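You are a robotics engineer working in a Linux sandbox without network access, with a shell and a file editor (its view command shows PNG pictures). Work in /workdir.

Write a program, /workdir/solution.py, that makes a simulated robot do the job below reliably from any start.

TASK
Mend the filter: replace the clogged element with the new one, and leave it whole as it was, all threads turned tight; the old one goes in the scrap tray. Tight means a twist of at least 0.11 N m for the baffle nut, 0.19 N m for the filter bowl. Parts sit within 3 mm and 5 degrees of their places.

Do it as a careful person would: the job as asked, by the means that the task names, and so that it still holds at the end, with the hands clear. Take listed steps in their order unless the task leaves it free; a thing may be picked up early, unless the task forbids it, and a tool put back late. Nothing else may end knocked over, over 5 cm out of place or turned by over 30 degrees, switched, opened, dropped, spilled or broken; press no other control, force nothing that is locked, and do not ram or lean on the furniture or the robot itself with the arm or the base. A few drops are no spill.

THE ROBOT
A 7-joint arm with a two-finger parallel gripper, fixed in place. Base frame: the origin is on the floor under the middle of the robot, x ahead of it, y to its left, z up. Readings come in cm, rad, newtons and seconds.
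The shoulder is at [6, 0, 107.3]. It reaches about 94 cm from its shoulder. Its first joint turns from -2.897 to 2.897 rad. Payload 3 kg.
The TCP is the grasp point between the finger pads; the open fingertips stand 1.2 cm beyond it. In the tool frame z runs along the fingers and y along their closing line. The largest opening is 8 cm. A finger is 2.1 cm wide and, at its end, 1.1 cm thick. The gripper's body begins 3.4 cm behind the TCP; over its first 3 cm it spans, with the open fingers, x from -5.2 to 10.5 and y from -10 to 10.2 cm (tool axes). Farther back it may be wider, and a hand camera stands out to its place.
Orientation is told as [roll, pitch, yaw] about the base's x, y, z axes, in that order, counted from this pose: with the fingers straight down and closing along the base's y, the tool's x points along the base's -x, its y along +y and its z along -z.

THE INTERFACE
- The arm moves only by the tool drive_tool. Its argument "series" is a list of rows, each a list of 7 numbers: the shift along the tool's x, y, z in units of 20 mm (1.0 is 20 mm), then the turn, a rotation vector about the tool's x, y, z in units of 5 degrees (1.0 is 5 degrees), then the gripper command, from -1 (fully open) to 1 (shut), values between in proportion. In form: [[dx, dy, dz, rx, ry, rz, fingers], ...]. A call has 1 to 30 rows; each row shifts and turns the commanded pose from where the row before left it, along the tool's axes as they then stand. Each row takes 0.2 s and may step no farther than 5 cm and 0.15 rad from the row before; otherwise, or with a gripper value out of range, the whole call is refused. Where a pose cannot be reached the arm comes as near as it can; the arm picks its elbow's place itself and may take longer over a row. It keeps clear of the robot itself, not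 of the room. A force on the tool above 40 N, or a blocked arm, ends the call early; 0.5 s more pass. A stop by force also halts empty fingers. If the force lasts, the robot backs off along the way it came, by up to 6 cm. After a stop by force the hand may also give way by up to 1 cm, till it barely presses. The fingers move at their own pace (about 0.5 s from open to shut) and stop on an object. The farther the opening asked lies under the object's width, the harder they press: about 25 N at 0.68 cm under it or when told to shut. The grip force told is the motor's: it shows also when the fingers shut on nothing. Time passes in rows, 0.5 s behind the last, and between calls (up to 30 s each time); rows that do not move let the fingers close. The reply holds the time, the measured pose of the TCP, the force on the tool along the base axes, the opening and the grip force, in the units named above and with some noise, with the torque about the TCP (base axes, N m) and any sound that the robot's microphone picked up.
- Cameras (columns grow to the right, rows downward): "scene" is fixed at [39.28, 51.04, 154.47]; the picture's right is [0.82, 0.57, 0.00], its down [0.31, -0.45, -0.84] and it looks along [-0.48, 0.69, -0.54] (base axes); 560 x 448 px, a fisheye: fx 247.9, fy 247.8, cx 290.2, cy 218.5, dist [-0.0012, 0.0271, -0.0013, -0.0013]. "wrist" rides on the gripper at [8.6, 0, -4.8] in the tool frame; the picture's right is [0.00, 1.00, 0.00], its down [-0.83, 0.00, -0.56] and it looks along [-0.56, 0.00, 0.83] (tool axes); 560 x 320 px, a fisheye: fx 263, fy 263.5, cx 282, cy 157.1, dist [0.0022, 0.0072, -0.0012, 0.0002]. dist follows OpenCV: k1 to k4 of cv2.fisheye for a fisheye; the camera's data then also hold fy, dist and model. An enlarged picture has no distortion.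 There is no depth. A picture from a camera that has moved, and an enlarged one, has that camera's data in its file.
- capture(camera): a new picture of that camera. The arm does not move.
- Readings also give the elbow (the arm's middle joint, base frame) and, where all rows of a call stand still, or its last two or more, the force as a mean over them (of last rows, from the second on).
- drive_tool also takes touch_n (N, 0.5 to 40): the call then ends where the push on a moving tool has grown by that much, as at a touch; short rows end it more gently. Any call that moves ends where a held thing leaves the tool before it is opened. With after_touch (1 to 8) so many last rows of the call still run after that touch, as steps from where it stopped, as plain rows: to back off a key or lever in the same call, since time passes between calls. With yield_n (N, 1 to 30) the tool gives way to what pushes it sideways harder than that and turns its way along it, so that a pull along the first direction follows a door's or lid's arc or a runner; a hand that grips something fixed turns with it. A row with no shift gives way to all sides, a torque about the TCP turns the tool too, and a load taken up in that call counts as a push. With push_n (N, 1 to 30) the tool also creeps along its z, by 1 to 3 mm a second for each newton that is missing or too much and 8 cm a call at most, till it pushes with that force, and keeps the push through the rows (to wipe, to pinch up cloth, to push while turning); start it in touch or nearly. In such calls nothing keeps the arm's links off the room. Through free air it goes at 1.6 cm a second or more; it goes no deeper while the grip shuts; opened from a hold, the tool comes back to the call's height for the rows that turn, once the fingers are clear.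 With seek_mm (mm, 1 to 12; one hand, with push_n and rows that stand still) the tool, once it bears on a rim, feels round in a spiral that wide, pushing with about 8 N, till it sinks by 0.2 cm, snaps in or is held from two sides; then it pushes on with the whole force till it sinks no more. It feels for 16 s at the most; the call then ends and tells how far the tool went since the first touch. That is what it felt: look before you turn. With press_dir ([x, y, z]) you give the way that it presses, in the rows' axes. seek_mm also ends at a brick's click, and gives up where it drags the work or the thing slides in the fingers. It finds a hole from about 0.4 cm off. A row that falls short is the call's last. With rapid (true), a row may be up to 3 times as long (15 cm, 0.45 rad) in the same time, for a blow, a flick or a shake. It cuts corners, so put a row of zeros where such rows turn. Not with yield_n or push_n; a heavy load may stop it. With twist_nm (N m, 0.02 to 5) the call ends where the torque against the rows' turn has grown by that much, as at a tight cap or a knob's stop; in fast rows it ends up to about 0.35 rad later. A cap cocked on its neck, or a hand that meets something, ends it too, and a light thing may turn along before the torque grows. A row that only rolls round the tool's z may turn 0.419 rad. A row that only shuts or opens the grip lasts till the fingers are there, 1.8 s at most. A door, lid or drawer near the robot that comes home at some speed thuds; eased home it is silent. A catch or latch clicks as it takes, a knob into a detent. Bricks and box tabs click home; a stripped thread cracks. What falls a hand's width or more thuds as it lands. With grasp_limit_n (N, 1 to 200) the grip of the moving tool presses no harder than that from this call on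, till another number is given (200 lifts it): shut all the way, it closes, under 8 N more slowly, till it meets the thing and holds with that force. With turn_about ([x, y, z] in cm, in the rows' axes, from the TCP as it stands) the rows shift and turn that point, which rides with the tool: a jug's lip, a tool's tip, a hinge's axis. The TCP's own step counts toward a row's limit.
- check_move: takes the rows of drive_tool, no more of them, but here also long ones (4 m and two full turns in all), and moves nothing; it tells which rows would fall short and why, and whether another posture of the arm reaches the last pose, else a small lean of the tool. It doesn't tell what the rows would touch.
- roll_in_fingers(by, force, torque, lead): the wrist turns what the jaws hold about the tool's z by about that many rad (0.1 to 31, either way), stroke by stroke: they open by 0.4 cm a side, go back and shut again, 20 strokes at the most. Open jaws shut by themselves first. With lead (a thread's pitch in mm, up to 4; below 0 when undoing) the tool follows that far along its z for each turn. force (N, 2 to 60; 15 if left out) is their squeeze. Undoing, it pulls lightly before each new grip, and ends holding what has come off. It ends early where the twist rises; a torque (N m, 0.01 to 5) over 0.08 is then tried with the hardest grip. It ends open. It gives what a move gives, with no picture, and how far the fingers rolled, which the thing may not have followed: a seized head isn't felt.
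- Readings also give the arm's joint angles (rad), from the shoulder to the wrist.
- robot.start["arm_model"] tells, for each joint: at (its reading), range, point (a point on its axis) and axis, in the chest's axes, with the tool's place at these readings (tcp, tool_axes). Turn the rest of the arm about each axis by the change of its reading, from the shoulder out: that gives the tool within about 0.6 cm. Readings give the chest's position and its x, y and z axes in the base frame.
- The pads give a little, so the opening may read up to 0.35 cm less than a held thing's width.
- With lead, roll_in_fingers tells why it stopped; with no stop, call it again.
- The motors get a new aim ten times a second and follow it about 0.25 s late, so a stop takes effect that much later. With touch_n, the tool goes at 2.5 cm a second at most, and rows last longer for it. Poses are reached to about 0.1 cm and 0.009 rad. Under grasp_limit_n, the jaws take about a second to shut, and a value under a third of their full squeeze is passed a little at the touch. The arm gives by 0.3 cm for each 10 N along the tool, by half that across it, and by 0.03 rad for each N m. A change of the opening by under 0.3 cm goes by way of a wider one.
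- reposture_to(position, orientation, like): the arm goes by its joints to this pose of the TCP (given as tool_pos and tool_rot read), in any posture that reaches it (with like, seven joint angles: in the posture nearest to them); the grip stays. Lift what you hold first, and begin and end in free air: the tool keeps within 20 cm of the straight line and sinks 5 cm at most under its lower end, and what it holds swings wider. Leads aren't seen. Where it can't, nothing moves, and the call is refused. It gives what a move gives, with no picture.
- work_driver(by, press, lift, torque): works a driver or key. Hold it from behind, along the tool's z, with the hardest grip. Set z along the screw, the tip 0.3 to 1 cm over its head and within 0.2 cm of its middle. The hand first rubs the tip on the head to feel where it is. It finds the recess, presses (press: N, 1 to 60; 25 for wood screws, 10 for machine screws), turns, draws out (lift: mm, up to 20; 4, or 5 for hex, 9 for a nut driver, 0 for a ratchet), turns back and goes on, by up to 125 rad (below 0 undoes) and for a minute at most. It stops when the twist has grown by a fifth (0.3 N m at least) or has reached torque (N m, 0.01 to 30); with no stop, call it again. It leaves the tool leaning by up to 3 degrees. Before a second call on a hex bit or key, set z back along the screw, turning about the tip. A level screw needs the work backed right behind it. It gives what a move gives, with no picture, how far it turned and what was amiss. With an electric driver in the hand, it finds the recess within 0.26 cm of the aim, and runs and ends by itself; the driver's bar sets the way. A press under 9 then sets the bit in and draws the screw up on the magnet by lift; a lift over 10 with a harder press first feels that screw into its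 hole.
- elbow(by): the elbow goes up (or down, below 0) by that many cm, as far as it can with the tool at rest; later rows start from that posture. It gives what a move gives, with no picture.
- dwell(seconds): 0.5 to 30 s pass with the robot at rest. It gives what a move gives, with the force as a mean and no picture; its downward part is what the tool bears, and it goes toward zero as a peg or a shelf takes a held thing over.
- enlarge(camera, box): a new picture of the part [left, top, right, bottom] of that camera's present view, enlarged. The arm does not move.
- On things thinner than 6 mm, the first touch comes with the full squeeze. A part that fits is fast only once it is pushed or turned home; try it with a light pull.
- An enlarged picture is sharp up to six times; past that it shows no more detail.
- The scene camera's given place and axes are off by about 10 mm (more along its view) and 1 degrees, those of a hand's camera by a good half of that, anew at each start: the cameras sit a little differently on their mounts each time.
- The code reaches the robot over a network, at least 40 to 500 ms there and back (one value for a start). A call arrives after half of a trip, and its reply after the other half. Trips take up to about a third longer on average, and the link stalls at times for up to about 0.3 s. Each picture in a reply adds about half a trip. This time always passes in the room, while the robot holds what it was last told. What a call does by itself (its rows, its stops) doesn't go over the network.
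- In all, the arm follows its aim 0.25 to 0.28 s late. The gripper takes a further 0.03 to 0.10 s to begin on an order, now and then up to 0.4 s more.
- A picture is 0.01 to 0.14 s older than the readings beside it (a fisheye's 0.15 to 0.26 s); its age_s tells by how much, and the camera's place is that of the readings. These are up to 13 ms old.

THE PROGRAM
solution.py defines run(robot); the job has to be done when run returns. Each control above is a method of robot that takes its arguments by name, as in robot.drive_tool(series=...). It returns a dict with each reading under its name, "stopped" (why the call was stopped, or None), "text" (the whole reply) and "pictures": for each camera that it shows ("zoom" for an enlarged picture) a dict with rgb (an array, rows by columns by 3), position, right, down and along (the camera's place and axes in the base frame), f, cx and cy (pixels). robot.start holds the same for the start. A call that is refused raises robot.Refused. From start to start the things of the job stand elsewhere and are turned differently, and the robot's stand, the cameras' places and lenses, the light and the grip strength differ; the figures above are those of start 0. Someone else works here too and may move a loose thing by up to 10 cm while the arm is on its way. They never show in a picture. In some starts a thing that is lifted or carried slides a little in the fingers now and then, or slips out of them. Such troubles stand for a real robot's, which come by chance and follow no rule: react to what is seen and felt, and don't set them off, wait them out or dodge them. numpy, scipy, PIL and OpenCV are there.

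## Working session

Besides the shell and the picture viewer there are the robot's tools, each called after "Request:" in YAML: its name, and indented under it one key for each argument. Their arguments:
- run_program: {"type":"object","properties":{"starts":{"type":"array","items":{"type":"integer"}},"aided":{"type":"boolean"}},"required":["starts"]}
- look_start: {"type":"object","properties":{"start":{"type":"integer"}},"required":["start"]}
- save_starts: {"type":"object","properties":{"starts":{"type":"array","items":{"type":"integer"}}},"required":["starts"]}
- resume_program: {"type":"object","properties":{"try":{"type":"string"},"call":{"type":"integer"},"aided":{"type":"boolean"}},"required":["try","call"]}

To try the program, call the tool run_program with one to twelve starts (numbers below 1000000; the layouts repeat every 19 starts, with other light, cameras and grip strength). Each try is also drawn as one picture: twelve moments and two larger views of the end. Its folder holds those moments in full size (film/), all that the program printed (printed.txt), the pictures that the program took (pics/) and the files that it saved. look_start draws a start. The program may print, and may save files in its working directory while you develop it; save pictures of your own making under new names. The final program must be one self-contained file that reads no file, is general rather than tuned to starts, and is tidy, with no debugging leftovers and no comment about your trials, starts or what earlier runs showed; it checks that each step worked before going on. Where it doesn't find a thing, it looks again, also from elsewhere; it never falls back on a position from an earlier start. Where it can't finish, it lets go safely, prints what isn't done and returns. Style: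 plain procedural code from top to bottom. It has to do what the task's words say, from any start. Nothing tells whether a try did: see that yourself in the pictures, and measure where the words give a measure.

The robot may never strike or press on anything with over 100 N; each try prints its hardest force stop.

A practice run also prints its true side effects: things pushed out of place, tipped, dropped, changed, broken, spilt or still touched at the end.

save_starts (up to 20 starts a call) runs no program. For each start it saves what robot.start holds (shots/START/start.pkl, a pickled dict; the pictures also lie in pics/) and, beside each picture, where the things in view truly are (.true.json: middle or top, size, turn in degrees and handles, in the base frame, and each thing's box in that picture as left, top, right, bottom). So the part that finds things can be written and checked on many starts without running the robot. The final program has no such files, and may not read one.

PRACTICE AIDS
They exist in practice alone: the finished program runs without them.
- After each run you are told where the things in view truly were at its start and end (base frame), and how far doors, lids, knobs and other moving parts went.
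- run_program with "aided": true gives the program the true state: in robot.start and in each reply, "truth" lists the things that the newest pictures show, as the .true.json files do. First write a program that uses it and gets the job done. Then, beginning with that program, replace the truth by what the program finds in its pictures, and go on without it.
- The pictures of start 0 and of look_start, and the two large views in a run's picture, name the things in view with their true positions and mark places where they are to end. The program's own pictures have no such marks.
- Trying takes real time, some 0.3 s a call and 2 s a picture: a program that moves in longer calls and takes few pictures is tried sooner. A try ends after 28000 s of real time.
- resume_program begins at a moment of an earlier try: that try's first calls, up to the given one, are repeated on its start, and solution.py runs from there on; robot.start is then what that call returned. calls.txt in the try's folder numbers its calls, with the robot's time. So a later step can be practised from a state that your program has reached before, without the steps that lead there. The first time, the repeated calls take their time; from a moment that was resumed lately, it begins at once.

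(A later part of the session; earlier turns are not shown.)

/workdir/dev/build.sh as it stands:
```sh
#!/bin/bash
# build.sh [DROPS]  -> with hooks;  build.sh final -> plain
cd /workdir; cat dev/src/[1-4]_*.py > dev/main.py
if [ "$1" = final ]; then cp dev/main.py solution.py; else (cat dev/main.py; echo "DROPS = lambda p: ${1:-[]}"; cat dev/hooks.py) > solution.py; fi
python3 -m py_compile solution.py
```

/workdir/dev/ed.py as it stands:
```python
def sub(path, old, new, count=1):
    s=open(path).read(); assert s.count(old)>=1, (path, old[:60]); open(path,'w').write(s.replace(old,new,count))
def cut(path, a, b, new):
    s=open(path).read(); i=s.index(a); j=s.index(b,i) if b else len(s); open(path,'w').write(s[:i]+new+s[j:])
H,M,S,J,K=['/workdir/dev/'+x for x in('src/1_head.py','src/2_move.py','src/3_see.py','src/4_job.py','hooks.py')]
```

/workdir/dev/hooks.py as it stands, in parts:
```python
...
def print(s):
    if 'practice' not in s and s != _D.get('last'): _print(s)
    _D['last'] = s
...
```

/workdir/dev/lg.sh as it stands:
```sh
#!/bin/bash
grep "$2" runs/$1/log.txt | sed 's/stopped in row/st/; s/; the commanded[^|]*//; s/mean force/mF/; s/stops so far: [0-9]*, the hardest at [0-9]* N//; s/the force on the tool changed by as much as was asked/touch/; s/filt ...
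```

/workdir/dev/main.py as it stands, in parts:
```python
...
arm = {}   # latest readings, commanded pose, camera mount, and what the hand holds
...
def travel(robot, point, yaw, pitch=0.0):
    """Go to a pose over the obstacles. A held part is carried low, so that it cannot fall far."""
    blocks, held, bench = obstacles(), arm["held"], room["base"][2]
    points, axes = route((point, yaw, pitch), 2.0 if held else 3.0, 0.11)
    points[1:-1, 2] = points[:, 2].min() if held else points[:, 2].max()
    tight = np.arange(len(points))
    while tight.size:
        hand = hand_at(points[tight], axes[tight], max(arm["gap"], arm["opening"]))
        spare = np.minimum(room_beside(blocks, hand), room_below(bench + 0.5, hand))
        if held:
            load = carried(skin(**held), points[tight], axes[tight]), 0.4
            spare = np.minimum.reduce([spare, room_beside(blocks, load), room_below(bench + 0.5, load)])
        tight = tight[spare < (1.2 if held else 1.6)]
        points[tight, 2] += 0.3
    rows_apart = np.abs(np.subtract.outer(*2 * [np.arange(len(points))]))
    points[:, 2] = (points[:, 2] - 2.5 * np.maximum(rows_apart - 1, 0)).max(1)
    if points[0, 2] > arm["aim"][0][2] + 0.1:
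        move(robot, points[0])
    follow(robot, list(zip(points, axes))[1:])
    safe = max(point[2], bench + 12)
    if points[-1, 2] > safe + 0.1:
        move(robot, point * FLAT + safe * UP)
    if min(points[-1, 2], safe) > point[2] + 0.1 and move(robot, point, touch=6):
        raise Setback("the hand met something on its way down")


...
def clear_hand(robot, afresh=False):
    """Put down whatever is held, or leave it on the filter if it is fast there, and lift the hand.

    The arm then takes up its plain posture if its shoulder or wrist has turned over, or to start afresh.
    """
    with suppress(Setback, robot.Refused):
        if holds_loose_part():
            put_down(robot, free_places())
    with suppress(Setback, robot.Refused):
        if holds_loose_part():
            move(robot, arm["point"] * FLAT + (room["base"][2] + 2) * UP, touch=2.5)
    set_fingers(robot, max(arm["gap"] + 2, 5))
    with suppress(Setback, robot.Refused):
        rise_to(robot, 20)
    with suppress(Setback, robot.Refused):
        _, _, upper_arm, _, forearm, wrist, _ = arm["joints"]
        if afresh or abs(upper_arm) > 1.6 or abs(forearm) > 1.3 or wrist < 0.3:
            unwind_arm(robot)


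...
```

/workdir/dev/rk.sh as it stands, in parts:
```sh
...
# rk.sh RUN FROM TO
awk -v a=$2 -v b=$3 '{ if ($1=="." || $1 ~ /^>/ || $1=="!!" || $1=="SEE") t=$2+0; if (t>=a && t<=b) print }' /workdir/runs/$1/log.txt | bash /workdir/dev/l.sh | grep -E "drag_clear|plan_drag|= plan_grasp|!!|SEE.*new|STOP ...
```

Request:
run_program:
  starts: [119,5,24,43]
  aided: true

```text
start 119: the program ran to its end; ended at 66 s after 55 calls; force stops 0; side effects: none; picture: runs/034_start119/film.png
truly, at the start (base frame, cm): new element middle [35.7, 59.8, 76.0], turned -95.0 degrees; baffle nut middle [45.2, 66.5, 84.5], turned -45.0 degrees; filter bowl middle [45.2, 66.5, 84.2], turned -45.0 degrees; clogged element middle [45.2, 66.5, 81.6], turned -45.0 degrees; scrap tray top [65.0, 48.1, 74.5], turned -45.0 degrees
truly, at the end (base frame, cm): new element middle [35.7, 59.8, 76.0], turned -95.0 degrees; baffle nut middle [45.2, 66.5, 84.5], turned -45.0 degrees; filter bowl middle [45.2, 66.5, 84.2], turned -45.0 degrees; clogged element middle [45.2, 66.5, 81.6], turned -45.0 degrees; scrap tray top [65.0, 48.1, 74.5], turned -45.0 degrees; scrap tray middle [65.0, 48.1, 75.5], turned -45.0 degrees
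The filter is mended.

start 5: the program ran to its end; ended at 60 s after 55 calls; force stops 0; side effects: none; picture: runs/034_start5/film.png
truly, at the start (base frame, cm): new element middle [35.7, 59.8, 76.0], turned -95.0 degrees; baffle nut middle [45.3, 66.5, 84.5], turned -45.0 degrees; filter bowl middle [45.3, 66.5, 84.2], turned -45.0 degrees; clogged element middle [45.3, 66.5, 81.6], turned -45.0 degrees; scrap tray top [65.1, 48.1, 74.5], turned -45.0 degrees
truly, at the end (base frame, cm): new element middle [35.7, 59.8, 76.0], turned -95.0 degrees; baffle nut middle [45.3, 66.5, 84.5], turned -45.0 degrees; filter bowl middle [45.3, 66.5, 84.2], turned -45.0 degrees; clogged element middle [45.3, 66.5, 81.6], turned -45.0 degrees; scrap tray top [65.1, 48.1, 74.5], turned -45.0 degrees; scrap tray middle [65.1, 48.1, 75.5], turned -45.0 degrees
The filter is mended.

start 24: the program ran to its end; ended at 65 s after 55 calls; force stops 0; side effects: none; picture: runs/034_start24/film.png
truly, at the start (base frame, cm): new element middle [35.7, 59.8, 76.0], turned -95.0 degrees; baffle nut middle [45.2, 66.5, 84.5], turned -45.0 degrees; filter bowl middle [45.2, 66.5, 84.2], turned -45.0 degrees; clogged element middle [45.2, 66.5, 81.6], turned -45.0 degrees; scrap tray top [65.0, 48.1, 74.5], turned -45.0 degrees
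truly, at the end (base frame, cm): new element middle [35.7, 59.8, 76.0], turned -95.0 degrees; baffle nut middle [45.2, 66.5, 84.5], turned -45.0 degrees; filter bowl middle [45.2, 66.5, 84.2], turned -45.0 degrees; clogged element middle [45.2, 66.5, 81.6], turned -45.0 degrees; scrap tray top [65.0, 48.1, 74.5], turned -45.0 degrees; scrap tray middle [65.0, 48.1, 75.5], turned -45.0 degrees
The filter is mended.

start 43: the program ran to its end; ended at 79 s after 55 calls; force stops 0; side effects: none; picture: runs/034_start43/film.png
truly, at the start (base frame, cm): new element middle [35.7, 59.8, 76.0], turned -95.0 degrees; filter bowl middle [45.2, 66.5, 84.2], turned -45.0 degrees; scrap tray top [65.0, 48.1, 74.5], turned -45.0 degrees
truly, at the end (base frame, cm): new element middle [35.7, 59.8, 76.0], turned -95.0 degrees; baffle nut middle [45.2, 66.5, 84.5], turned -45.0 degrees; filter bowl middle [45.2, 66.5, 84.2], turned -45.0 degrees; clogged element middle [45.2, 66.5, 81.6], turned -45.0 degrees; scrap tray top [65.0, 48.1, 74.5], turned -45.0 degrees; scrap tray middle [65.0, 48.1, 75.5], turned -45.0 degrees
The filter is mended.
```

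```bash
cd /workdir; cp dev/solution_033.py solution.py; sed 's/ F \[[^]]*\] Mz [^ ]* g [^ ]* [^ ]*//; s/follow<follow<//' runs/034_start119/log.txt | grep -v "look<" | cut -c1-220 | head -60; for s in 5 24 43; do grep -B1 "^> .* locate" runs/034_start$s/log.txt | head -1 | cut -c1-200;  grep "travel" runs/034_start$s/log.txt | sed 's/.* q //' | head -4; done
```

```text
   . 0.00 run<run<<module> p [ 20.89  50.71 115.02] r [0. 0. 0.] q [ 1.27 -0.1   0.01  1.98  0.    1.26  1.28]  
> 0.00 survey
>> 0.00 search_filter
CHECK True [ 51.25  36.25 114.02] R 57.97 turn -0.00 pitch 0.00 rows 4 
   . 4.00 move p [ 51.29  36.19 114.01] r [0.01 0.   0.68] q [ 0.94  0.06 -0.28  1.81  0.02  1.27 -0.02]  
CHECK True [ 40.7   58.35 109.04] R 67.89 turn -0.00 pitch 0.00 rows 3 
   . 7.60 move p [ 40.71  58.49 109.04] r [-0.    0.    1.03] q [ 1.16  0.41 -0.15  1.46  0.06  1.28 -0.03]  
>> 8.50 calibrate
CHECK True [ 41.01  59.78 104.53] R 69.27 turn -0.00 pitch -0.30 rows 2 
   . 10.50 move p [ 41.01  59.79 104.49] r [-0.   -0.3   1.04] q [ 1.17  0.32 -0.14  1.8   0.06  0.72 -0.04]  
CHECK True [43.37 68.05 96.52] R 77.64 turn 1.47 pitch 0.30 rows 5 
   . 15.80 move p [43.48 67.98 96.55] r [0.   0.3  2.54] q [ 1.13  0.94  0.01  0.89 -0.31  1.36 -1.33]  
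CHECK True [46.62 67.34 96.59] R 78.64 turn 2.91 pitch 0.00 rows 4 
   . 20.70 move p [46.65 67.27 96.5 ] r [-0.    0.   -2.34] q [ 0.87  0.97  0.31  0.87 -0.27  1.33 -2.82]  
CHECK True [45.66 65.75 94.58] R 76.79 turn 1.51 pitch 0.00 rows 4 
   . 25.60 move p [45.64 65.77 94.64] r [ 0.   -0.    2.54] q [ 0.97  0.86  0.09  1.09 -0.07  1.2  -1.48]  
CHECK True [44.49 65.98 94.54] R 76.38 turn -0.01 pitch 0.00 rows 5 
   . 30.80 move p [44.49 66.03 94.51] r [-0.01  0.    1.04] q [ 1.12  0.84 -0.12  1.12  0.09  1.18 -0.03]  
CHECK True [44.55 67.19 94.5 ] R 77.47 turn -1.41 pitch 0.00 rows 4 
   . 35.70 move p [44.52 67.27 94.53] r [-0.   -0.   -0.36] q [ 1.24  0.92 -0.34  1.02  0.28  1.24  1.31]  
CHECK True [ 33.76  47.81 115.49] R 55.28 turn -0.01 pitch 0.00 rows 4 
   . 40.60 move p [ 33.76  47.73 115.38] r [ 0.   -0.    1.04] q [ 1.3  -0.03 -0.25  1.89 -0.01  1.28  0.01]  
  = room [45.22 66.5  74.06] 45.20 true [45.2, 66.5, 84.2] tray (array([65.26, 48.19, 74.06]), np.float64(0.7906682262995789)) leaflet [(array([67.17, 94.04, 74.06]), array([0.74, 0.67, 0.  ]))]
> 41.50 locate new element
   . 44.20 set_fingers<locate<look_round p [ 33.77  47.73 115.42] r [0.   0.   1.03] q [ 1.3  -0.03 -0.25  1.89 -0.01  1.28  0.01]  
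CHECK True [43.7  64.66 94.49] R 74.85 turn -0.01 pitch 0.00 rows 3 
   . 47.20 travel p [ 43.54  64.65 115.39] r [ 0.   -0.    1.04] q [ 1.12  0.88 -0.24  0.52  0.19  1.75 -0.04]  
   . 49.40 move p [43.83 64.64 94.41] r [0.   0.   1.04] q [ 1.19  0.78 -0.21  1.24  0.17  1.13 -0.08]  
 SEE 50.30 pic 11 new element rad 3.00 cpu 0.11 NONE scores []
 SEE 50.30 pic 11 new element rad 35 cpu 6.00 OK scores [(0.58, 0), (0.58, 0), (0.29, 90), (0.17, 90)] at [35.79 59.69 76.06] yaw 0.00 err [ 0.09 -0.11  0.06] true tilt 0 -95.00
CHECK True [34.59 58.13 93.49] R 64.78 turn -0.01 pitch 0.00 rows 2 
   . 58.70 travel p [34.53 58.11 94.58] r [-0.   -0.    1.11] q [ 1.29  0.44 -0.2   1.81  0.1   0.9  -0.06]  
   . 59.60 move p [34.54 58.15 93.57] r [-0.   -0.    1.11] q [ 1.29  0.45 -0.19  1.81  0.11  0.88 -0.06]  
 SEE 60.50 pic 12 new element rad 3.00 cpu 0.43 OK scores [(0.84, 0), (0.39, 90)] at [35.7  59.74 76.06] yaw 0.00 err [ 0.   -0.06  0.06] true tilt 0 -95.00
> 60.50 locate new element
   . 62.70 set_fingers<locate<look_round p [34.55 58.13 93.55] r [-0.   -0.    1.11] q [ 1.29  0.45 -0.2   1.81  0.11  0.88 -0.06]  
CHECK True [34.31 57.8  94.49] R 64.36 turn -0.01 pitch 0.00 rows 2 
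   . 63.80 move p [34.53 58.09 94.39] r [-0.   -0.    1.11] q [ 1.29  0.44 -0.2   1.81  0.1   0.9  -0.06]  
   . 64.70 travel p [34.38 57.81 94.57] r [-0.   -0.    1.11] q [ 1.29  0.43 -0.2   1.83  0.1   0.9  -0.05]  
 SEE 65.60 pic 13 new element rad 3.00 cpu 0.40 OK scores [(0.85, 0), (0.37, 90)] at [35.72 59.68 76.06] yaw 0.00 err [ 0.02 -0.12  0.06] true tilt 0 -95.00
END 65.60 {'new element': {'name': 'new element', 'centre': [35.7, 59.8, 76.0], 'size': [2.8, 2.8, 4.0], 'yaw': -95.0, 'tilt': 0, 'foot_top_z': [74.0, 78.0]}, 'baffle nut': {'name': 'baffle nut', 'centre': [45.2, 66.5, 8
  = room [45.28 66.46 73.88] 44.70 true [45.3, 66.5, 84.2] tray (array([65.26, 47.83, 73.88]), np.float64(0.7803810342198481)) leaflet [(array([67.63, 93.62, 73.88]), array([0.75, 0.66, 0.  ]))]
[ 1.01  0.84  0.08  0.57 -0.06  1.72  0.02]  
[ 1.03  0.44  0.09  1.8  -0.05  0.9   0.04]  
[ 1.03  0.43  0.09  1.81 -0.05  0.91  0.04]  
  = room [45.24 66.49 73.94] 45.12 true [45.2, 66.5, 84.2] tray (array([65.3 , 48.13, 73.94]), np.float64(0.7949637719798222)) leaflet [(array([67.23, 94.  , 73.94]), array([0.74, 0.67, 0.  ]))]
[ 1.12  0.9  -0.29  0.51  0.23  1.74 -0.06]  
[ 1.39  0.5  -0.33  1.75  0.2   0.92 -0.12]  
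[ 1.39  0.48 -0.32  1.78  0.19  0.91 -0.13]  
  = room [45.23 66.49 74.03] 44.87 true [45.2, 66.5, 84.2] tray (array([65.1 , 48.05, 74.03]), np.float64(0.7773181326501479)) leaflet [(array([66.75, 94.35, 74.03]), array([0.76, 0.65, 0.  ]))]
[ 1.06  0.91 -0.07  0.51  0.06  1.73 -0.01]  
[ 1.22  0.48 -0.12  1.79  0.07  0.87 -0.04]  
[ 1.22  0.46 -0.12  1.81  0.06  0.88 -0.03]  
```

```bash
cd /workdir/dev; cat > /tmp/e.py <<'EOF'
from ed import *
sub(M, '''    points[1:-1, 2] = points[:, 2].min() if held else points[:, 2].max()
''', '''    points[1:-1, 2] = np.clip(bench + (0 if held else 22), points[:, 2].min(), points[:, 2].max())
''')
sub(J, '''    The arm then takes up its plain posture if its shoulder or wrist has turned over, or to start afresh.''', '''    The arm then takes up its plain posture if a joint has turned over, or to begin afresh.''')
sub(J, '''        _, _, upper_arm, _, forearm, wrist, _ = arm["joints"]
        if afresh or abs(upper_arm) > 1.6 or abs(forearm) > 1.3 or wrist < 0.3:
''', '''        _, _, upper_arm, elbow, forearm, wrist, _ = arm["joints"]
        if afresh or abs(upper_arm) > 1.6 or elbow < 0.45 or abs(forearm) > 1.3 or wrist < 0.3:
''')
EOF
PYTHONPATH=. python3 /tmp/e.py; bash build.sh; cat sum.py
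```

```text
import sys,re,glob,numpy as np
for d in sorted(glob.glob(f'runs/{sys.argv[1]}_start*'),key=lambda d:int(d.split('start')[1])):
    L=open(d+'/log.txt').read().split('\n'); T=[];cur=None;off=[];F=0;sc=[];ev=[];near=[]
    for l in L:
        if '> ' in l[:6] and ' tighten ' in l: cur=[]; T.append(cur)
        elif l.startswith('  = tighten'): cur=None
        elif cur is not None and 'Mz' in l: cur.append(float(re.search(r'Mz (\S+)',l)[1]))
        if l.startswith('  = off_seat'): off.append(l.split()[-1])
        x=re.search(r' F \[([^\]]*)\]',l)
        if x: F=max(F,np.linalg.norm([float(v) for v in x[1].split()]))
        x=re.search(r' SEE .* (\w+) rad .* OK scores \[\((\S+),',l)
        if x: sc.append(x[1][0]+x[2][1:])
        x=re.search(r' NEAR pic \d+ \w+ (\w+) (\S+)',l)
        if x: near.append(x[1][0]+x[2][1:])
        if l.startswith('!!') and (not ev or l.split()[1]!=ev[-1].split()[0]): ev.append(' '.join(l.split()[1:3]+l.split()[4:]))
    print(d[5:],'Fmax %.0f'%F,'T',*['/'.join('%.2f'%v for v in t[-4:])+'(%d)'%len(t) for t in T],'seat',*off,'| see',*sc,'| near',*near,ev if ev else '')
```

Request:
run_program:
  starts: [124,125,126,127,128,129,130,131,132,133,138,140]
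  aided: true

```text
start 124: the program ran to its end; ended at 839 s after 511 calls; force stops 0; side effects: none; picture: runs/035_start124/film.png
truly, at the start (base frame, cm): new element middle [19.6, 61.9, 76.0], turned 95.0 degrees; baffle nut middle [41.7, 62.9, 84.5], turned -45.0 degrees; filter bowl middle [41.7, 62.9, 84.2], turned -45.0 degrees; clogged element middle [41.7, 62.9, 81.6], turned -45.0 degrees; scrap tray top [61.5, 44.6, 74.5], turned -45.0 degrees; scrap tray middle [61.5, 44.6, 75.5], turned -45.0 degrees
truly, at the end (base frame, cm): new element middle [41.7, 63.0, 81.6], turned 95.0 degrees; baffle nut middle [41.7, 62.9, 84.5], turned -57.0 degrees; filter bowl middle [41.7, 62.9, 84.2], turned 163.0 degrees; clogged element middle [61.5, 44.5, 76.5], turned -45.0 degrees; scrap tray top [61.5, 44.6, 74.5], turned -45.0 degrees; scrap tray middle [61.5, 44.6, 75.5], turned -45.0 degrees; leaflet middle [68.3, 74.3, 87.3], turned -37.0 degrees
The filter is mended.

start 125: the program ran to its end; ended at 790 s after 496 calls; force stops 0; side effects: none; picture: runs/035_start125/film.png
truly, at the start (base frame, cm): new element middle [35.8, 47.8, 76.0], turned 178.0 degrees; baffle nut middle [45.3, 52.3, 84.5], turned -45.0 degrees; filter bowl middle [45.3, 52.3, 84.2], turned -45.0 degrees; clogged element middle [45.3, 52.3, 81.6], turned -45.0 degrees; scrap tray top [65.1, 33.9, 74.5], turned -45.0 degrees
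truly, at the end (base frame, cm): new element middle [45.2, 52.3, 81.6], turned 178.0 degrees; baffle nut middle [45.3, 52.3, 84.5], turned -179.0 degrees; filter bowl middle [45.3, 52.3, 84.2], turned 173.0 degrees; clogged element middle [64.9, 34.0, 76.5], turned -45.0 degrees; scrap tray top [65.1, 33.9, 74.5], turned -45.0 degrees; scrap tray middle [65.1, 33.9, 75.5], turned -45.0 degrees
The filter is mended.

start 126: the program ran to its end; ended at 822 s after 549 calls; force stops 0; side effects: none; picture: runs/035_start126/film.png
truly, at the start (base frame, cm): new element middle [55.8, 61.2, 76.0], turned 10.0 degrees; baffle nut middle [48.8, 48.8, 84.5], turned -45.0 degrees; filter bowl middle [48.8, 48.8, 84.2], turned -45.0 degrees; clogged element middle [48.8, 48.8, 81.6], turned -45.0 degrees; scrap tray top [68.6, 30.4, 74.5], turned -45.0 degrees
truly, at the end (base frame, cm): new element middle [48.8, 48.8, 81.6], turned 10.0 degrees; baffle nut middle [48.8, 48.8, 84.5], turned -135.0 degrees; filter bowl middle [48.8, 48.8, 84.2], turned 142.0 degrees; clogged element middle [68.6, 30.6, 76.5], turned -45.0 degrees; scrap tray top [68.6, 30.4, 74.5], turned -45.0 degrees; scrap tray middle [68.6, 30.4, 75.5], turned -45.0 degrees; leaflet middle [77.3, 65.1, 87.3], turned -55.0 degrees
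The filter is mended.

start 127: the program ran to its end; ended at 803 s after 500 calls; force stops 0; side effects: none; picture: runs/035_start127/film.png
truly, at the start (base frame, cm): new element middle [40.8, 58.9, 76.0], turned 87.0 degrees; baffle nut middle [41.7, 48.8, 84.5], turned -45.0 degrees; filter bowl middle [41.7, 48.8, 84.2], turned -45.0 degrees; clogged element middle [41.7, 48.8, 81.6], turned -45.0 degrees; scrap tray top [61.5, 30.4, 74.5], turned -45.0 degrees
truly, at the end (base frame, cm): new element middle [41.7, 48.8, 81.6], turned 87.0 degrees; baffle nut middle [41.7, 48.8, 84.5], turned -140.0 degrees; filter bowl middle [41.7, 48.8, 84.2], turned 145.0 degrees; clogged element middle [61.5, 30.6, 76.5], turned -45.0 degrees; scrap tray top [61.5, 30.4, 74.5], turned -45.0 degrees; scrap tray middle [61.5, 30.4, 75.5], turned -45.0 degrees
The filter is mended.

start 128: the program ran to its end; ended at 795 s after 529 calls; force stops 0; side effects: none; picture: runs/035_start128/film.png
truly, at the start (base frame, cm): new element middle [30.1, 68.9, 76.0], turned -9.0 degrees; baffle nut middle [45.3, 52.3, 84.5], turned -45.0 degrees; filter bowl middle [45.3, 52.3, 84.2], turned -45.0 degrees; clogged element middle [45.3, 52.3, 81.6], turned -45.0 degrees; scrap tray top [65.1, 33.9, 74.5], turned -45.0 degrees
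truly, at the end (base frame, cm): new element middle [45.3, 52.3, 81.6], turned -7.0 degrees; baffle nut middle [45.3, 52.3, 84.5], turned 63.0 degrees; filter bowl middle [45.3, 52.3, 84.2], turned 170.0 degrees; clogged element middle [65.1, 34.0, 76.5], turned -45.0 degrees; scrap tray top [65.1, 33.9, 74.5], turned -45.0 degrees; scrap tray middle [65.1, 33.9, 75.5], turned -45.0 degrees; leaflet middle [70.7, 60.8, 87.3], turned -36.0 degrees
The filter is mended.

start 129: the program ran to its end; ended at 815 s after 521 calls; force stops 0; side effects: none; picture: runs/035_start129/film.png
truly, at the start (base frame, cm): new element middle [23.2, 72.7, 76.0], turned -103.0 degrees; baffle nut middle [34.6, 55.9, 84.5], turned -45.0 degrees; filter bowl middle [34.6, 55.9, 84.2], turned -45.0 degrees; clogged element middle [34.6, 55.9, 81.6], turned -45.0 degrees; scrap tray top [54.4, 37.5, 74.5], turned -45.0 degrees; scrap tray middle [54.4, 37.5, 75.5], turned -45.0 degrees
truly, at the end (base frame, cm): new element middle [34.7, 55.9, 81.6], turned -104.0 degrees; baffle nut middle [34.6, 55.9, 84.5], turned 79.0 degrees; filter bowl middle [34.6, 55.9, 84.2], turned 169.0 degrees; clogged element middle [54.6, 37.5, 76.5], turned -45.0 degrees; scrap tray top [54.4, 37.5, 74.5], turned -45.0 degrees; scrap tray middle [54.4, 37.5, 75.5], turned -45.0 degrees; leaflet middle [54.7, 75.0, 87.3], turned -59.0 degrees
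The filter is mended.

start 130: the program ran to its end; ended at 1015 s after 617 calls; force stops 0; side effects: none; picture: runs/035_start130/film.png
truly, at the start (base frame, cm): new element middle [35.8, 81.9, 76.0], turned -84.0 degrees; baffle nut middle [41.7, 62.9, 84.5], turned -45.0 degrees; filter bowl middle [41.7, 62.9, 84.2], turned -45.0 degrees; clogged element middle [41.7, 62.9, 81.6], turned -45.0 degrees; scrap tray top [61.5, 44.5, 74.5], turned -45.0 degrees
truly, at the end (base frame, cm): new element middle [41.7, 62.9, 81.6], turned -84.0 degrees; baffle nut middle [41.7, 62.9, 84.5], turned 53.0 degrees; filter bowl middle [41.7, 62.9, 84.2], turned -146.0 degrees; clogged element middle [61.6, 44.5, 76.5], turned -45.0 degrees; scrap tray top [61.5, 44.5, 74.5], turned -45.0 degrees; scrap tray middle [61.5, 44.5, 75.5], turned -45.0 degrees; leaflet middle [74.9, 83.5, 87.3], turned -41.0 degrees
filter bowl: the filter bowl slipped out of the fingers
The filter is mended.

start 131: the program ran to its end; ended at 916 s after 525 calls; force stops 0; side effects: none; picture: runs/035_start131/film.png
truly, at the start (base frame, cm): new element middle [43.3, 71.3, 76.0], turned 143.0 degrees; baffle nut middle [48.8, 55.9, 84.5], turned -45.0 degrees; filter bowl middle [48.8, 55.9, 84.2], turned -45.0 degrees; clogged element middle [48.8, 55.9, 81.6], turned -45.0 degrees; scrap tray top [68.6, 37.5, 74.5], turned -45.0 degrees
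truly, at the end (base frame, cm): new element middle [48.8, 55.9, 81.6], turned 142.0 degrees; baffle nut middle [48.8, 55.9, 84.5], turned -178.0 degrees; filter bowl middle [48.8, 55.9, 84.2], turned 171.0 degrees; clogged element middle [68.6, 37.5, 76.5], turned -45.0 degrees; scrap tray top [68.6, 37.5, 74.5], turned -45.0 degrees; scrap tray middle [68.6, 37.5, 75.5], turned -45.0 degrees; leaflet middle [76.0, 73.0, 87.3], turned -29.0 degrees
The filter is mended.

start 132: the program ran to its end; ended at 826 s after 524 calls; force stops 0; side effects: none; picture: runs/035_start132/film.png
truly, at the start (base frame, cm): new element middle [20.0, 55.7, 76.0], turned 38.0 degrees; baffle nut middle [41.7, 48.8, 84.5], turned -45.0 degrees; filter bowl middle [41.7, 48.8, 84.2], turned -45.0 degrees; clogged element middle [41.7, 48.8, 81.6], turned -45.0 degrees; scrap tray top [61.5, 30.4, 74.5], turned -45.0 degrees
truly, at the end (base frame, cm): new element middle [41.7, 48.8, 81.6], turned 40.0 degrees; baffle nut middle [41.7, 48.8, 84.5], turned 169.0 degrees; filter bowl middle [41.7, 48.8, 84.2], turned 173.0 degrees; clogged element middle [61.5, 30.4, 76.5], turned -46.0 degrees; scrap tray top [61.5, 30.4, 74.5], turned -45.0 degrees; scrap tray middle [61.5, 30.4, 75.5], turned -45.0 degrees
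filter bowl: row 1 steps farther than a row can; nothing moved
The filter is mended.

start 133: the program ran to its end; ended at 893 s after 521 calls; force stops 0; side effects: none; picture: runs/035_start133/film.png
truly, at the start (base frame, cm): new element middle [27.7, 70.8, 76.0], turned 81.0 degrees; baffle nut middle [38.2, 59.4, 84.5], turned -45.0 degrees; filter bowl middle [38.2, 59.4, 84.2], turned -45.0 degrees; clogged element middle [38.2, 59.4, 81.6], turned -45.0 degrees; scrap tray top [58.0, 41.0, 74.5], turned -45.0 degrees
truly, at the end (base frame, cm): new element middle [38.2, 59.4, 81.6], turned 70.0 degrees; baffle nut middle [38.2, 59.4, 84.5], turned 63.0 degrees; filter bowl middle [38.2, 59.4, 84.2], turned 166.0 degrees; clogged element middle [58.1, 41.0, 76.5], turned -45.0 degrees; scrap tray top [58.0, 41.0, 74.5], turned -45.0 degrees; scrap tray middle [58.0, 41.0, 75.5], turned -45.0 degrees; leaflet middle [61.7, 66.1, 87.3], turned -51.0 degrees
The filter is mended.

start 138: the program ran to its end; ended at 1251 s after 659 calls; force stops 2, the hardest at 46 N; side effects: none; picture: runs/035_start138/film.png
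truly, at the start (base frame, cm): new element middle [35.7, 59.8, 76.0], turned -95.0 degrees; baffle nut middle [45.3, 66.5, 84.5], turned -45.0 degrees; filter bowl middle [45.3, 66.5, 84.2], turned -45.0 degrees; clogged element middle [45.3, 66.5, 81.6], turned -45.0 degrees; scrap tray top [65.1, 48.1, 74.5], turned -45.0 degrees
truly, at the end (base frame, cm): new element middle [45.3, 66.5, 81.6], turned -105.0 degrees; baffle nut middle [45.3, 66.5, 84.5], turned -168.0 degrees; filter bowl middle [45.3, 66.5, 84.2], turned 178.0 degrees; clogged element middle [64.9, 48.1, 76.5], turned -45.0 degrees; scrap tray top [65.1, 48.1, 74.5], turned -45.0 degrees; scrap tray middle [65.1, 48.1, 75.5], turned -45.0 degrees
filter bowl: a move was stopped (stopped in row 2: the force on the tool passed its limit at 44 N (the readings are from after the stop); the commanded pose is now the measured one)
The filter is mended.

start 140: the program ran to its end; ended at 816 s after 524 calls; force stops 0; side effects: none; picture: runs/035_start140/film.png
truly, at the start (base frame, cm): new element middle [26.3, 81.5, 76.0], turned -25.0 degrees; baffle nut middle [34.6, 55.9, 84.5], turned -45.0 degrees; filter bowl middle [34.6, 55.9, 84.2], turned -45.0 degrees; clogged element middle [34.6, 55.9, 81.6], turned -45.0 degrees; scrap tray top [54.4, 37.5, 74.5], turned -45.0 degrees; scrap tray middle [54.4, 37.5, 75.5], turned -45.0 degrees
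truly, at the end (base frame, cm): new element middle [34.6, 55.9, 81.6], turned -25.0 degrees; baffle nut middle [34.6, 55.9, 84.5], turned 80.0 degrees; filter bowl middle [34.6, 55.9, 84.2], turned 165.0 degrees; clogged element middle [54.5, 37.5, 76.5], turned -44.0 degrees; scrap tray top [54.4, 37.5, 74.5], turned -45.0 degrees; scrap tray middle [54.4, 37.5, 75.5], turned -45.0 degrees
The filter is mended.
```

```bash
cd /workdir; python3 dev/sum.py 035 | cut -c1-260; echo; n=$(grep -n '^!!' runs/035_start132/log.txt | head -1 | cut -d: -f1); sed -n "$((n-8)),$((n+6))p" runs/035_start132/log.txt | sed 's/ Mz [^ ]* g [^ ]* [^ ]*//; s/follow<follow<//' | cut -c1-220; echo; grep -n "passed its limit" runs/035_start138/log.txt | cut -c1-60; n=$(grep -n '^!!' runs/035_start138/log.txt | head -1 | cut -d: -f1); sed -n "$((n-14)),$((n+14))p" runs/035_start138/log.txt | sed 's/follow<follow<//' | cut -c1-250
for d in runs/035_*; do python3 - $d <<'EOF'
import sys,re,numpy as np
Q=[];W=[]
for l in open(sys.argv[1]+'/log.txt'):
    m=re.search(r' q \[([^\]]*)\]',l)
    if m: Q.append([float(x) for x in m[1].split()]); W.append(l.split()[1:3])
Q=np.array(Q); print(sys.argv[1][5:],'min q4',Q[:,3].min(),W[Q[:,3].argmin()],'max|q3|',abs(Q[:,2]).max(),'max|q5|',abs(Q[:,4]).max(),'min q6',Q[:,5].min(), 'max|q7|',abs(Q[:,6]).max())
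EOF
done
```

```text
035_start124 Fmax 9 T 0.07/0.17/0.17/0.26(5) 0.26/0.30/0.30/0.30(7) seat 0.11 | see e.83 e.89 b.8 e.88 b.8 n.81 e.88 b.79 n.81 e.88 e.76 e.89 b.8 n.79 e.89 n.8 b.8 n.81 b.8 b.8 e.76 | near e.73 n.75 b.71 
035_start125 Fmax 12 T 0.19/0.15/0.18/0.30(8) 0.23/0.30/0.35/0.34(6) seat 0.15 | see e.63 e.85 b.79 e.85 b.79 n.73 e.85 b.79 n.74 e.83 e.65 e.83 b.78 n.72 e.84 n.74 b.81 n.73 b.8 b.79 e.68 | near e.69 n.76 b.73 
035_start126 Fmax 10 T 0.15/0.18/0.15/0.27(10) 0.27/0.31/0.34/0.37(7) seat 0.08 | see e.86 e.86 b.8 e.86 b.8 n.78 e.89 b.79 n.78 e.87 e.72 e.89 b.8 n.78 e.87 n.79 b.8 n.79 n.78 n.77 b.79 b.8 e.72 | near e.77 n.19 n.77 b.73 
035_start127 Fmax 13 T 0.19/0.22/0.24(3) 0.22/0.32/0.28/0.33(4) seat 0.14 | see e.79 e.83 b.78 e.81 b.78 n.69 e.82 b.78 n.7 e.82 e.64 e.81 b.79 n.67 e.82 n.69 b.79 n.69 b.8 b.78 e.63 | near e.72 n.76 b.72 
035_start128 Fmax 10 T 0.12/0.21/0.20/0.19(10) 0.29/0.25/0.34/0.37(6) seat 0.15 | see e.78 e.87 b.79 e.88 b.8 n.8 e.87 b.79 n.79 e.89 e.75 e.87 b.79 n.78 e.88 e.88 e.86 n.8 b.79 n.8 b.79 b.78 e.76 | near e.00 e.59 n.80 b.71 
035_start129 Fmax 10 T 0.13/0.23/0.13/0.26(14) 0.28/0.26/0.37/0.33(6) seat 0.10 | see e.81 e.89 b.78 e.88 b.79 n.81 e.89 b.78 n.82 e.88 e.67 e.88 b.78 n.83 e.87 n.83 b.79 n.82 b.78 b.79 e.72 | near e.74 n.79 b.68 
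035_start130 Fmax 10 T 0.22/0.14/0.23/0.19(5) 0.25/0.32/0.31/0.35(7) seat 0.17 | see e.7 e.82 b.78 e.81 b.78 n.72 e.82 b.78 n.72 e.82 e.66 e.82 b.79 n.72 e.81 n.72 b.79 n.71 b.79 b.78 b.65 b.66 b.63 b.66 b.65 b.66 b.8 e.67 | near e.74 n.77 b.71 b.34 b.35 b.75 
035_start131 Fmax 9 T 0.20/0.13/0.14/0.27(18) 0.22/0.36/0.34/0.30(5) seat 0.22 | see e.7 e.82 b.79 e.8 b.8 n.7 e.81 b.81 n.69 e.82 e.64 e.81 b.8 n.7 e.82 n.71 b.81 n.7 b.8 b.8 e.67 | near e.64 n.76 b.66 
035_start132 Fmax 13 T 0.17/0.06/0.22/0.18(5) 0.26/0.28/0.30/0.29(5) seat 0.09 | see e.75 e.75 e.82 b.79 e.82 b.8 n.77 e.84 b.79 n.76 e.82 e.59 e.59 e.83 b.79 n.77 e.82 n.77 b.79 n.75 b.78 b.78 e.63 | near e.73 n.75 b.68 ['63.80 take_from_filter row 1 steps fa
035_start133 Fmax 11 T 0.10/0.18/0.20/0.19(6) 0.27/0.30/0.28/0.31(7) seat 0.13 | see e.8 e.87 b.78 e.87 b.78 n.75 e.87 b.79 n.75 e.87 e.63 e.86 b.79 n.75 e.86 n.76 b.79 n.77 b.8 b.8 e.6 e.6 | near e.76 n.80 b.71 
035_start138 Fmax 16 T 0.16/0.18/0.14/0.24(8) 0.22/0.31/0.32/0.36(5) seat 0.06 | see e.57 e.87 b.81 e.86 b.8 n.77 e.87 b.79 n.77 e.85 e.68 e.85 b.79 n.74 e.86 e.88 e.87 n.75 b.8 n.75 b.8 b.8 e.69 | near e.18 e.81 n.76 b.76 ['786.70 lower_onto_filter a move was
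035_start140 Fmax 12 T 0.16/0.23/0.18/0.18(9) 0.24/0.31/0.30/0.30(6) seat 0.12 | see e.83 b.78 e.84 b.76 n.74 e.84 b.77 n.72 e.82 e.69 e.83 b.77 n.72 e.83 n.72 b.78 n.73 b.79 b.78 e.69 | near e.74 n.78 b.69 

   . 56.10 move p [35.78 48.27 95.91] r [ 0.   -0.05  0.76] F [0.4 0.2 0.4] q [ 2.86 -1.12 -1.57  2.07 -1.2   1.33  0.99]  
   . 57.30 set_fingers<reach_for_fitted<take_from_filter p [35.79 48.28 95.91] r [ 0.   -0.05  0.76] F [ 0.2 -0.3  0.5] q [ 2.86 -1.12 -1.57  2.07 -1.2   1.33  0.99]  
   . 59.10 move p [37.78 48.08 95.01] r [ 0.01 -0.05  0.43] F [ 0.8 -0.1  0.7] q [ 2.86 -1.13 -1.59  2.04 -1.23  1.34  1.29]  
   . 59.90 move p [38.02 48.05 95.02] r [ 0.01 -0.05  0.41] F [ 0.1  0.4 -0.1] q [ 2.86 -1.13 -1.59  2.04 -1.23  1.33  1.3 ]  
   . 60.70 move p [38.28 47.94 94.81] r [ 0.01 -0.05  0.35] F [-0.6 -0.4 -0.6] q [ 2.86 -1.2  -1.57  2.03 -1.28  1.39  1.37]  
   . 61.50 move p [38.34 47.97 94.8 ] r [ 0.01 -0.05  0.34] F [ 0.2  0.8 -0.8] q [ 2.86 -1.2  -1.57  2.02 -1.28  1.39  1.39]  
   . 62.30 move p [38.55 47.91 94.76] r [ 0.01 -0.05  0.31] F [0.2 0.1 0. ] q [ 2.86 -1.21 -1.57  2.02 -1.29  1.4   1.41]  
   . 63.80 move p [39.09 47.77 94.11] r [ 0.01 -0.05  0.3 ] F [-0.9  0.7  0.3] q [ 2.85 -1.26 -1.56  2.02 -1.33  1.43  1.42]  
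!! 63.80 take_from_filter Refused row 1 steps farther than a row can; nothing moved
!! 63.80 take_off Refused row 1 steps farther than a row can; nothing moved
> 63.80 clear_hand
   . 65.10 set_fingers<clear_hand<attempt p [39.09 47.76 94.11] r [ 0.01 -0.05  0.3 ] F [ 0.6 -0.5  0. ] q [ 2.85 -1.26 -1.56  2.02 -1.33  1.43  1.42]  
   . 71.70 move p [ 38.94  47.87 102.89] r [ 0.   -0.06  0.3 ] F [-0.1  0.4 -0.1] q [ 2.84 -1.1  -1.46  1.95 -1.15  1.48  1.36]  
   . 75.70 move p [ 38.95  47.73 107.8 ] r [ 0.   -0.05  0.3 ] F [-0.5  0.4  0.1] q [ 2.84 -1.06 -1.39  1.89 -1.07  1.55  1.33]  
   . 79.70 unwind_arm<clear_hand<attempt p [ 35.54  40.35 108.96] r [0.   0.   0.94] F [-0.7  0.9  0.2] q [ 0.92 -0.15  0.02  2.2   0.    1.1   0.  ]  

523:   . 786.70 follow<follow<move p [45.22 66.46 86.84] r [
524:!! 786.70 lower_onto_filter Setback a move was stopped (
525:!! 786.70 screw_on Setback a move was stopped (stopped i
530:   . 789.00 follow<follow<move p [45.22 66.49 86.87] r [
531:!! 789.00 put_down Setback a move was stopped (stopped i
>> 761.50 lower_onto_filter filter bowl 0.60 3.64 0.00
   . 763.40 move p [46.77 48.26 82.33] r [-0.    0.    1.14] F [ 0.  -0.5 -0.2] Mz 0.04 g 4.88 37.10 q [ 0.68  0.61  0.19  1.89 -0.19  0.66 -0.14]   | off [0.17 0.   1.63] est [0.23 0.   1.66] tilt 0 yaw 22.00
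   . 768.70 travel p [45.08 66.49 93.93] r [ 0.   -0.   -2.66] F [0.3 0.1 0.5] Mz 0.04 g 4.88 37.70 q [ 0.68  0.98  0.64  1.04 -0.55  1.27 -2.38]   | off [0.25 0.01 1.63] est [0.23 0.   1.66] tilt 0 yaw 165.00
   . 769.50 move p [45.11 66.38 93.84] r [ 0.   -0.   -2.65] F [-0.1 -0.2 -0.1] Mz -0.04 g 4.88 36.70 q [ 0.68  0.98  0.64  1.05 -0.55  1.27 -2.38]   | off [ 0.23 -0.02  1.64] est [0.23 0.   1.66] tilt 0 yaw 165.00
   . 774.00 move p [45.2  66.36 88.33] r [ 0.   -0.   -2.65] F [-0.3 -0.3 -0.1] Mz -0.03 g 4.88 36.90 q [ 0.68  1.04  0.62  1.08 -0.57  1.18 -2.37]   | off [ 0.25 -0.03  1.63] est [0.23 0.   1.66] tilt 0 yaw 165.00
   . 774.90 move p [45.   66.31 88.43] r [ 0.    0.01 -2.65] F [-0.4  0.2 -0.4] Mz -0.01 g 4.88 37.00 q [ 0.67  1.03  0.62  1.11 -0.58  1.16 -2.36]   | off [0.21 0.02 1.63] est [0.23 0.   1.66] tilt 1 yaw 165.00
   . 777.30 move p [45.06 66.37 86.46] r [-0.    0.01 -2.65] F [0.2 0.6 0.1] Mz -0.01 g 4.88 36.80 q [ 0.68  1.06  0.61  1.11 -0.58  1.13 -2.36] STOP stopped in row 9: the force on the tool changed by as much as was asked; the commanded pos  | off [0
   . 780.80 spin<screw_on<attempt p [45.45 66.39 86.3 ] r [ 0.   -0.01 -0.36] F [7.1 5.7 6.2] Mz 0.03 g 4.88 37.30 q [ 1.05  0.97 -0.03  1.11  0.02  1.06  1.39]   | off [0.19 0.04 1.6 ] est [0.23 0.   1.66] tilt 0 yaw -63.00
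   . 781.60 move p [45.45 66.39 86.3 ] r [ 0.01 -0.01 -0.36] F [7.6 6.2 4.7] Mz -0.01 g 4.88 36.80 q [ 1.05  0.97 -0.03  1.11  0.02  1.06  1.4 ]   | off [0.19 0.04 1.6 ] est [0.23 0.   1.66] tilt 0 yaw -63.00
   . 782.50 move p [45.45 66.39 86.3 ] r [ 0.01 -0.01 -0.37] F [11.9  9.6 -3.2] Mz -0.01 g 4.88 37.40 q [ 1.05  0.97 -0.03  1.11  0.02  1.05  1.4 ]   | off [0.2  0.04 1.6 ] est [0.23 0.   1.66] tilt 0 yaw -63.00
   . 783.40 move p [45.45 66.4  86.3 ] r [ 0.01 -0.01 -0.37] F [6.6 4.4 1.7] Mz 0.01 g 4.88 36.90 q [ 1.05  0.97 -0.03  1.11  0.02  1.06  1.4 ]   | off [0.19 0.03 1.6 ] est [0.23 0.   1.66] tilt 0 yaw -63.00
   . 784.20 move p [45.44 66.4  86.3 ] r [ 0.   -0.01 -0.37] F [ 8.6  5.7 -1.7] Mz -0.03 g 4.88 36.60 q [ 1.05  0.97 -0.03  1.11  0.02  1.06  1.4 ]   | off [0.18 0.04 1.6 ] est [0.23 0.   1.66] tilt 0 yaw -63.00
>> 784.20 lower_onto_filter filter bowl 0.60 3.64 0.00
   . 786.70 move p [45.22 66.46 86.84] r [-0.01 -0.   -0.37] F [0.8 5.3 7.9] Mz 0.03 g 4.82 34.70 q [ 1.05  0.97 -0.03  1.09  0.02  1.09  1.4 ] STOP stopped in row 2: the force on the tool passed its limit at 44 N (the readings are from af  | off [-0
!! 786.70 lower_onto_filter Setback a move was stopped (stopped in row 2: the force on the tool passed its limit at 44 N (the readings are from after the stop); the commanded pose is now the measured one)
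!! 786.70 screw_on Setback a move was stopped (stopped in row 2: the force on the tool passed its limit at 44 N (the readings are from after the stop); the commanded pose is now the measured one)
> 786.70 clear_hand
>> 786.70 put_down
>>> 786.70 plan_release
  = plan_release (array([44.04, 50.82, 80.23]), np.float64(-0.367), np.float64(-0.00200000900000975), np.float64(1.4901161193847656e-08), np.float64(4.861104009659829))
   . 789.00 move p [45.22 66.49 86.87] r [-0.02 -0.01 -0.37] F [2.7 5.2 0.3] Mz -0.02 g 4.82 34.80 q [ 1.06  0.98 -0.03  1.07  0.01  1.11  1.4 ] STOP stopped in row 3: the force on the tool passed its limit at 46 N (the readings are from af  | off [-
!! 789.00 put_down Setback a move was stopped (stopped in row 3: the force on the tool passed its limit at 46 N (the readings are from after the stop); the commanded pose is now the measured one)
   . 789.80 move p [45.22 66.49 86.87] r [-0.02 -0.01 -0.37] F [ 0.5  1.9 -0.5] Mz 0.00 g 4.81 35.00 q [ 1.06  0.98 -0.03  1.07  0.01  1.11  1.4 ] STOP stopped in row 1: the force on the tool changed by as much as was asked; the commanded pos  | off 
   . 791.30 set_fingers<clear_hand<attempt p [45.14 66.46 86.84] r [-0.01 -0.01 -0.37] F [-0.3 -0.7 -1.4] Mz 0.02 g 6.83 0.10 q [ 1.06  0.97 -0.03  1.09  0.01  1.09  1.4 ]  
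   . 796.70 move p [45.18 66.55 94.17] r [-0.01 -0.01 -0.37] F [-0.3  0.1  0.7] Mz 0.00 g 6.83 0.00 q [ 1.06  0.89 -0.03  1.04  0.01  1.22  1.4 ]  
> 796.70 locate filter bowl
   . 798.20 set_fingers<locate<look_round p [45.08 66.51 94.17] r [-0.01 -0.01 -0.37] F [ 0.7 -0.8  0. ] Mz -0.01 g 8.00 0.00 q [ 1.06  0.89 -0.03  1.04  0.01  1.22  1.4 ]  
   . 801.60 travel p [45.18 65.37 94.12] r [-0.    0.    1.04] F [-0.7  0.1 -1. ] Mz 0.00 g 8.00 0.10 q [ 0.9   0.84  0.21  1.15 -0.17  1.17  0.07]  
   . 802.50 move p [45.17 65.38 93.35] r [-0.    0.    1.04] F [ 0.1 -0.6 -0.5] Mz 0.02 g 8.00 0.10 q [ 0.9   0.85  0.21  1.15 -0.17  1.16  0.07]  
035_start124 min q4 1.31 ['16.20', 'follow<follow<move'] max|q3| 0.78 max|q5| 0.73 min q6 0.53 max|q7| 2.69
035_start125 min q4 1.58 ['323.60', 'follow<follow<move'] max|q3| 0.87 max|q5| 0.74 min q6 0.44 max|q7| 2.83
035_start126 min q4 0.83 ['462.20', 'follow<follow<move'] max|q3| 1.05 max|q5| 0.85 min q6 0.35 max|q7| 3.05
035_start127 min q4 1.25 ['461.40', 'follow<follow<travel'] max|q3| 1.28 max|q5| 0.97 min q6 0.32 max|q7| 3.09
035_start128 min q4 1.21 ['471.40', 'follow<follow<move'] max|q3| 0.92 max|q5| 0.79 min q6 0.41 max|q7| 2.71
035_start129 min q4 1.23 ['471.90', 'follow<follow<move'] max|q3| 1.1 max|q5| 0.96 min q6 0.39 max|q7| 2.77
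035_start130 min q4 0.77 ['471.90', 'set_fingers<take_hold<pick'] max|q3| 0.83 max|q5| 0.76 min q6 -0.13 max|q7| 2.77
035_start131 min q4 0.93 ['65.20', 'follow<follow<travel'] max|q3| 0.96 max|q5| 0.88 min q6 0.46 max|q7| 2.7
035_start132 min q4 1.53 ['343.80', 'follow<follow<move'] max|q3| 2.54 max|q5| 1.33 min q6 0.41 max|q7| 3.01
035_start133 min q4 1.28 ['521.30', 'follow<follow<move'] max|q3| 0.84 max|q5| 0.73 min q6 0.45 max|q7| 2.79
035_start138 min q4 0.86 ['15.80', 'follow<follow<move'] max|q3| 0.94 max|q5| 1.16 min q6 0.62 max|q7| 2.77
035_start140 min q4 0.94 ['54.30', 'follow<follow<travel'] max|q3| 1.14 max|q5| 1.0 min q6 -0.04 max|q7| 2.8
```

```bash
cd /workdir; head -36 runs/035_start132/log.txt | grep -v "look<" | sed 's/ F \[[^]]*\] Mz [^ ]* g [^ ]* [^ ]*//; s/follow<follow<//' | cut -c1-150; cat > /tmp/f.py <<'EOF'
import sys,re,glob,numpy as np
def parse(l):
    m=re.search(r'\. (\S+) (\S+) p \[([^\]]*)\].* F \[([^\]]*)\]',l)
    return None if not m else (m[2],np.array(m[3].split(),float),np.array(m[4].split(),float),float(m[1]))
free=[];fast=[];lat=[]
for f in glob.glob('runs/03[5]_*/log.txt')+glob.glob('runs/02[57]_*/log.txt'):
    L=[p for p in map(parse,open(f)) if p]
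    for i,p in enumerate(L[:-8]):
        if p[0].startswith('spin<screw_on') and L[i-1][0].startswith(('follow','feel_in')) and 'regrip' not in L[i-1][0] or p[0].startswith('spin<unscrew'):
            seq=[]
            for q in L[i+1:i+6]:
                if not q[0].startswith('follow'): break
                seq.append(q)
            if 'screw_on' in p[0]: lat.append(np.hypot(*p[2][:2]))
            hit=[k for k,q in enumerate(seq[:4]) if q[2][2]<-4]
            if hit: fast.append((seq[hit[0]][1][2]-p[1][2],hit[0]))
            elif len(seq)>=4: free.append((round(seq[3][1][2]-p[1][2],2),p[0][5:12],f[5:17],p[3]))
print('free rises',sorted(free)[:12],len(free), 'median',np.median([x[0] for x in free]))
print('fast rises',np.percentile([x[0] for x in fast],[0,50,90,99,100]),np.bincount([x[1] for x in fast]))
print('lateral after first spin',np.percentile(lat,[50,75,90,100]),len(lat))
EOF
python3 /tmp/f.py
```

```text
   . 0.00 run<run<<module> p [ 11.84  36.37 113.65] r [0. 0. 0.] q [ 1.36 -0.6   0.05  2.48  0.03  1.27  1.39]  
> 0.00 survey
>> 0.00 search_filter
   . 3.80 move p [ 46.51  21.09 113.18] r [0.   0.   0.48] q [ 1.24 -0.41 -0.67  2.24 -0.26  1.24  0.22]  
   . 6.80 move p [ 36.74  40.46 109.03] r [-0.    0.    0.92] q [ 1.43 -0.15 -0.49  2.17 -0.08  1.11  0.06]  
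>> 7.50 calibrate
   . 9.10 move p [ 37.33  42.7  104.38] r [-0.   -0.3   0.94] q [ 1.47 -0.17 -0.53  2.4  -0.15  0.58  0.11]  
   . 13.90 move p [39.92 50.55 96.4 ] r [0.   0.3  2.45] q [ 1.51  0.37 -0.5   1.92 -0.15  0.95 -1.32]  
   . 18.30 move p [42.69 49.41 96.47] r [-0.   -0.   -2.44] q [ 1.17  0.33 -0.25  1.93  0.1   0.9  -2.98]  
   . 22.80 move p [41.98 48.41 94.5 ] r [-0.    0.    2.44] q [ 1.33  0.34 -0.42  2.    0.18  0.84 -1.62]  
   . 27.50 move p [41.38 48.5  94.5 ] r [ 0.   -0.    0.94] q [ 1.56  0.38 -0.65  2.    0.3   0.86 -0.2 ]  
   . 31.90 move p [41.46 49.12 94.51] r [-0.    0.   -0.46] q [ 1.76  0.48 -0.88  1.96  0.47  0.92  1.1 ]  
   . 36.50 move p [ 28.92  31.57 115.59] r [ 0.   -0.    0.94] q [ 1.88 -0.76 -0.72  2.35 -0.48  1.43  0.45]  
  = room [41.72 48.8  73.96] 44.98 true [41.7, 48.8, 84.2] tray (array([61.74, 30.38, 73.96]), np.float64(0.7904684892178229)) leaflet [(array([51.63,
> 37.30 locate new element
   . 39.50 set_fingers<locate<look_round p [ 28.92  31.6  115.58] r [ 0.   -0.    0.94] q [ 1.89 -0.76 -0.72  2.35 -0.48  1.43  0.45]  
   . 42.80 travel p [40.89 47.31 96.04] r [0.   0.   0.94] q [ 2.86 -1.09 -1.62  1.96 -1.13  1.35  0.68]  
   . 43.60 move p [40.73 47.33 96.06] r [0.   0.   0.94] q [ 2.86 -1.09 -1.62  1.96 -1.13  1.35  0.68]  
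 SEE 44.40 pic 11 new element rad 3.00 cpu 0.12 NONE scores []
 SEE 44.40 pic 11 new element rad 35 cpu 5.29 OK scores [(0.75, 0), (0.75, 0), (0.75, 0), (0.74, 0)] at [20.07 55.58 75.96] yaw 0.00 err [ 0.07 -0.12 
   . 51.60 travel p [33.59 48.32 95.95] r [-0.01 -0.04  1.06] q [ 2.86 -1.07 -1.57  2.1  -1.17  1.3   0.72]  
   . 52.40 move p [32.99 48.37 95.93] r [ 0.   -0.05  1.06] q [ 2.86 -1.07 -1.57  2.12 -1.17  1.29  0.73]  
 SEE 53.20 pic 12 new element rad 3.00 cpu 0.35 OK scores [(0.75, 0), (0.48, 90)] at [20.07 55.62 75.96] yaw 0.00 err [ 0.07 -0.08 -0.04] true tilt 0 
> 53.20 take_off filter bowl
free rises [(np.float64(0.0), 'screw_o', '035_start138', 780.8), (np.float64(0.42), 'unscrew', '025_start82/', 130.0), (np.float64(0.47), 'unscrew', '025_start76/', 322.4), (np.float64(0.48), 'unscrew', '025_start83/', 378.4), (np.float64(0.49), 'unscrew', '025_start72/', 307.9), (np.float64(0.49), 'unscrew', '035_start124', 324.3), (np.float64(0.49), 'unscrew', '035_start130', 314.2), (np.float64(0.49), 'unscrew', '035_start140', 132.9), (np.float64(0.5), 'unscrew', '025_start75/', 307.2), (np.float64(0.5), 'unscrew', '035_start128', 298.6), (np.float64(0.51), 'unscrew', '035_start127', 310.9), (np.float64(0.51), 'unscrew', '035_start140', 319.1)] 54 median 0.565
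fast rises [-0.01  0.    0.01  0.01  0.01] [237  99  49   5]
lateral after first spin [ 3.74833296  5.06063237  7.86478823 12.07393888] 53
```

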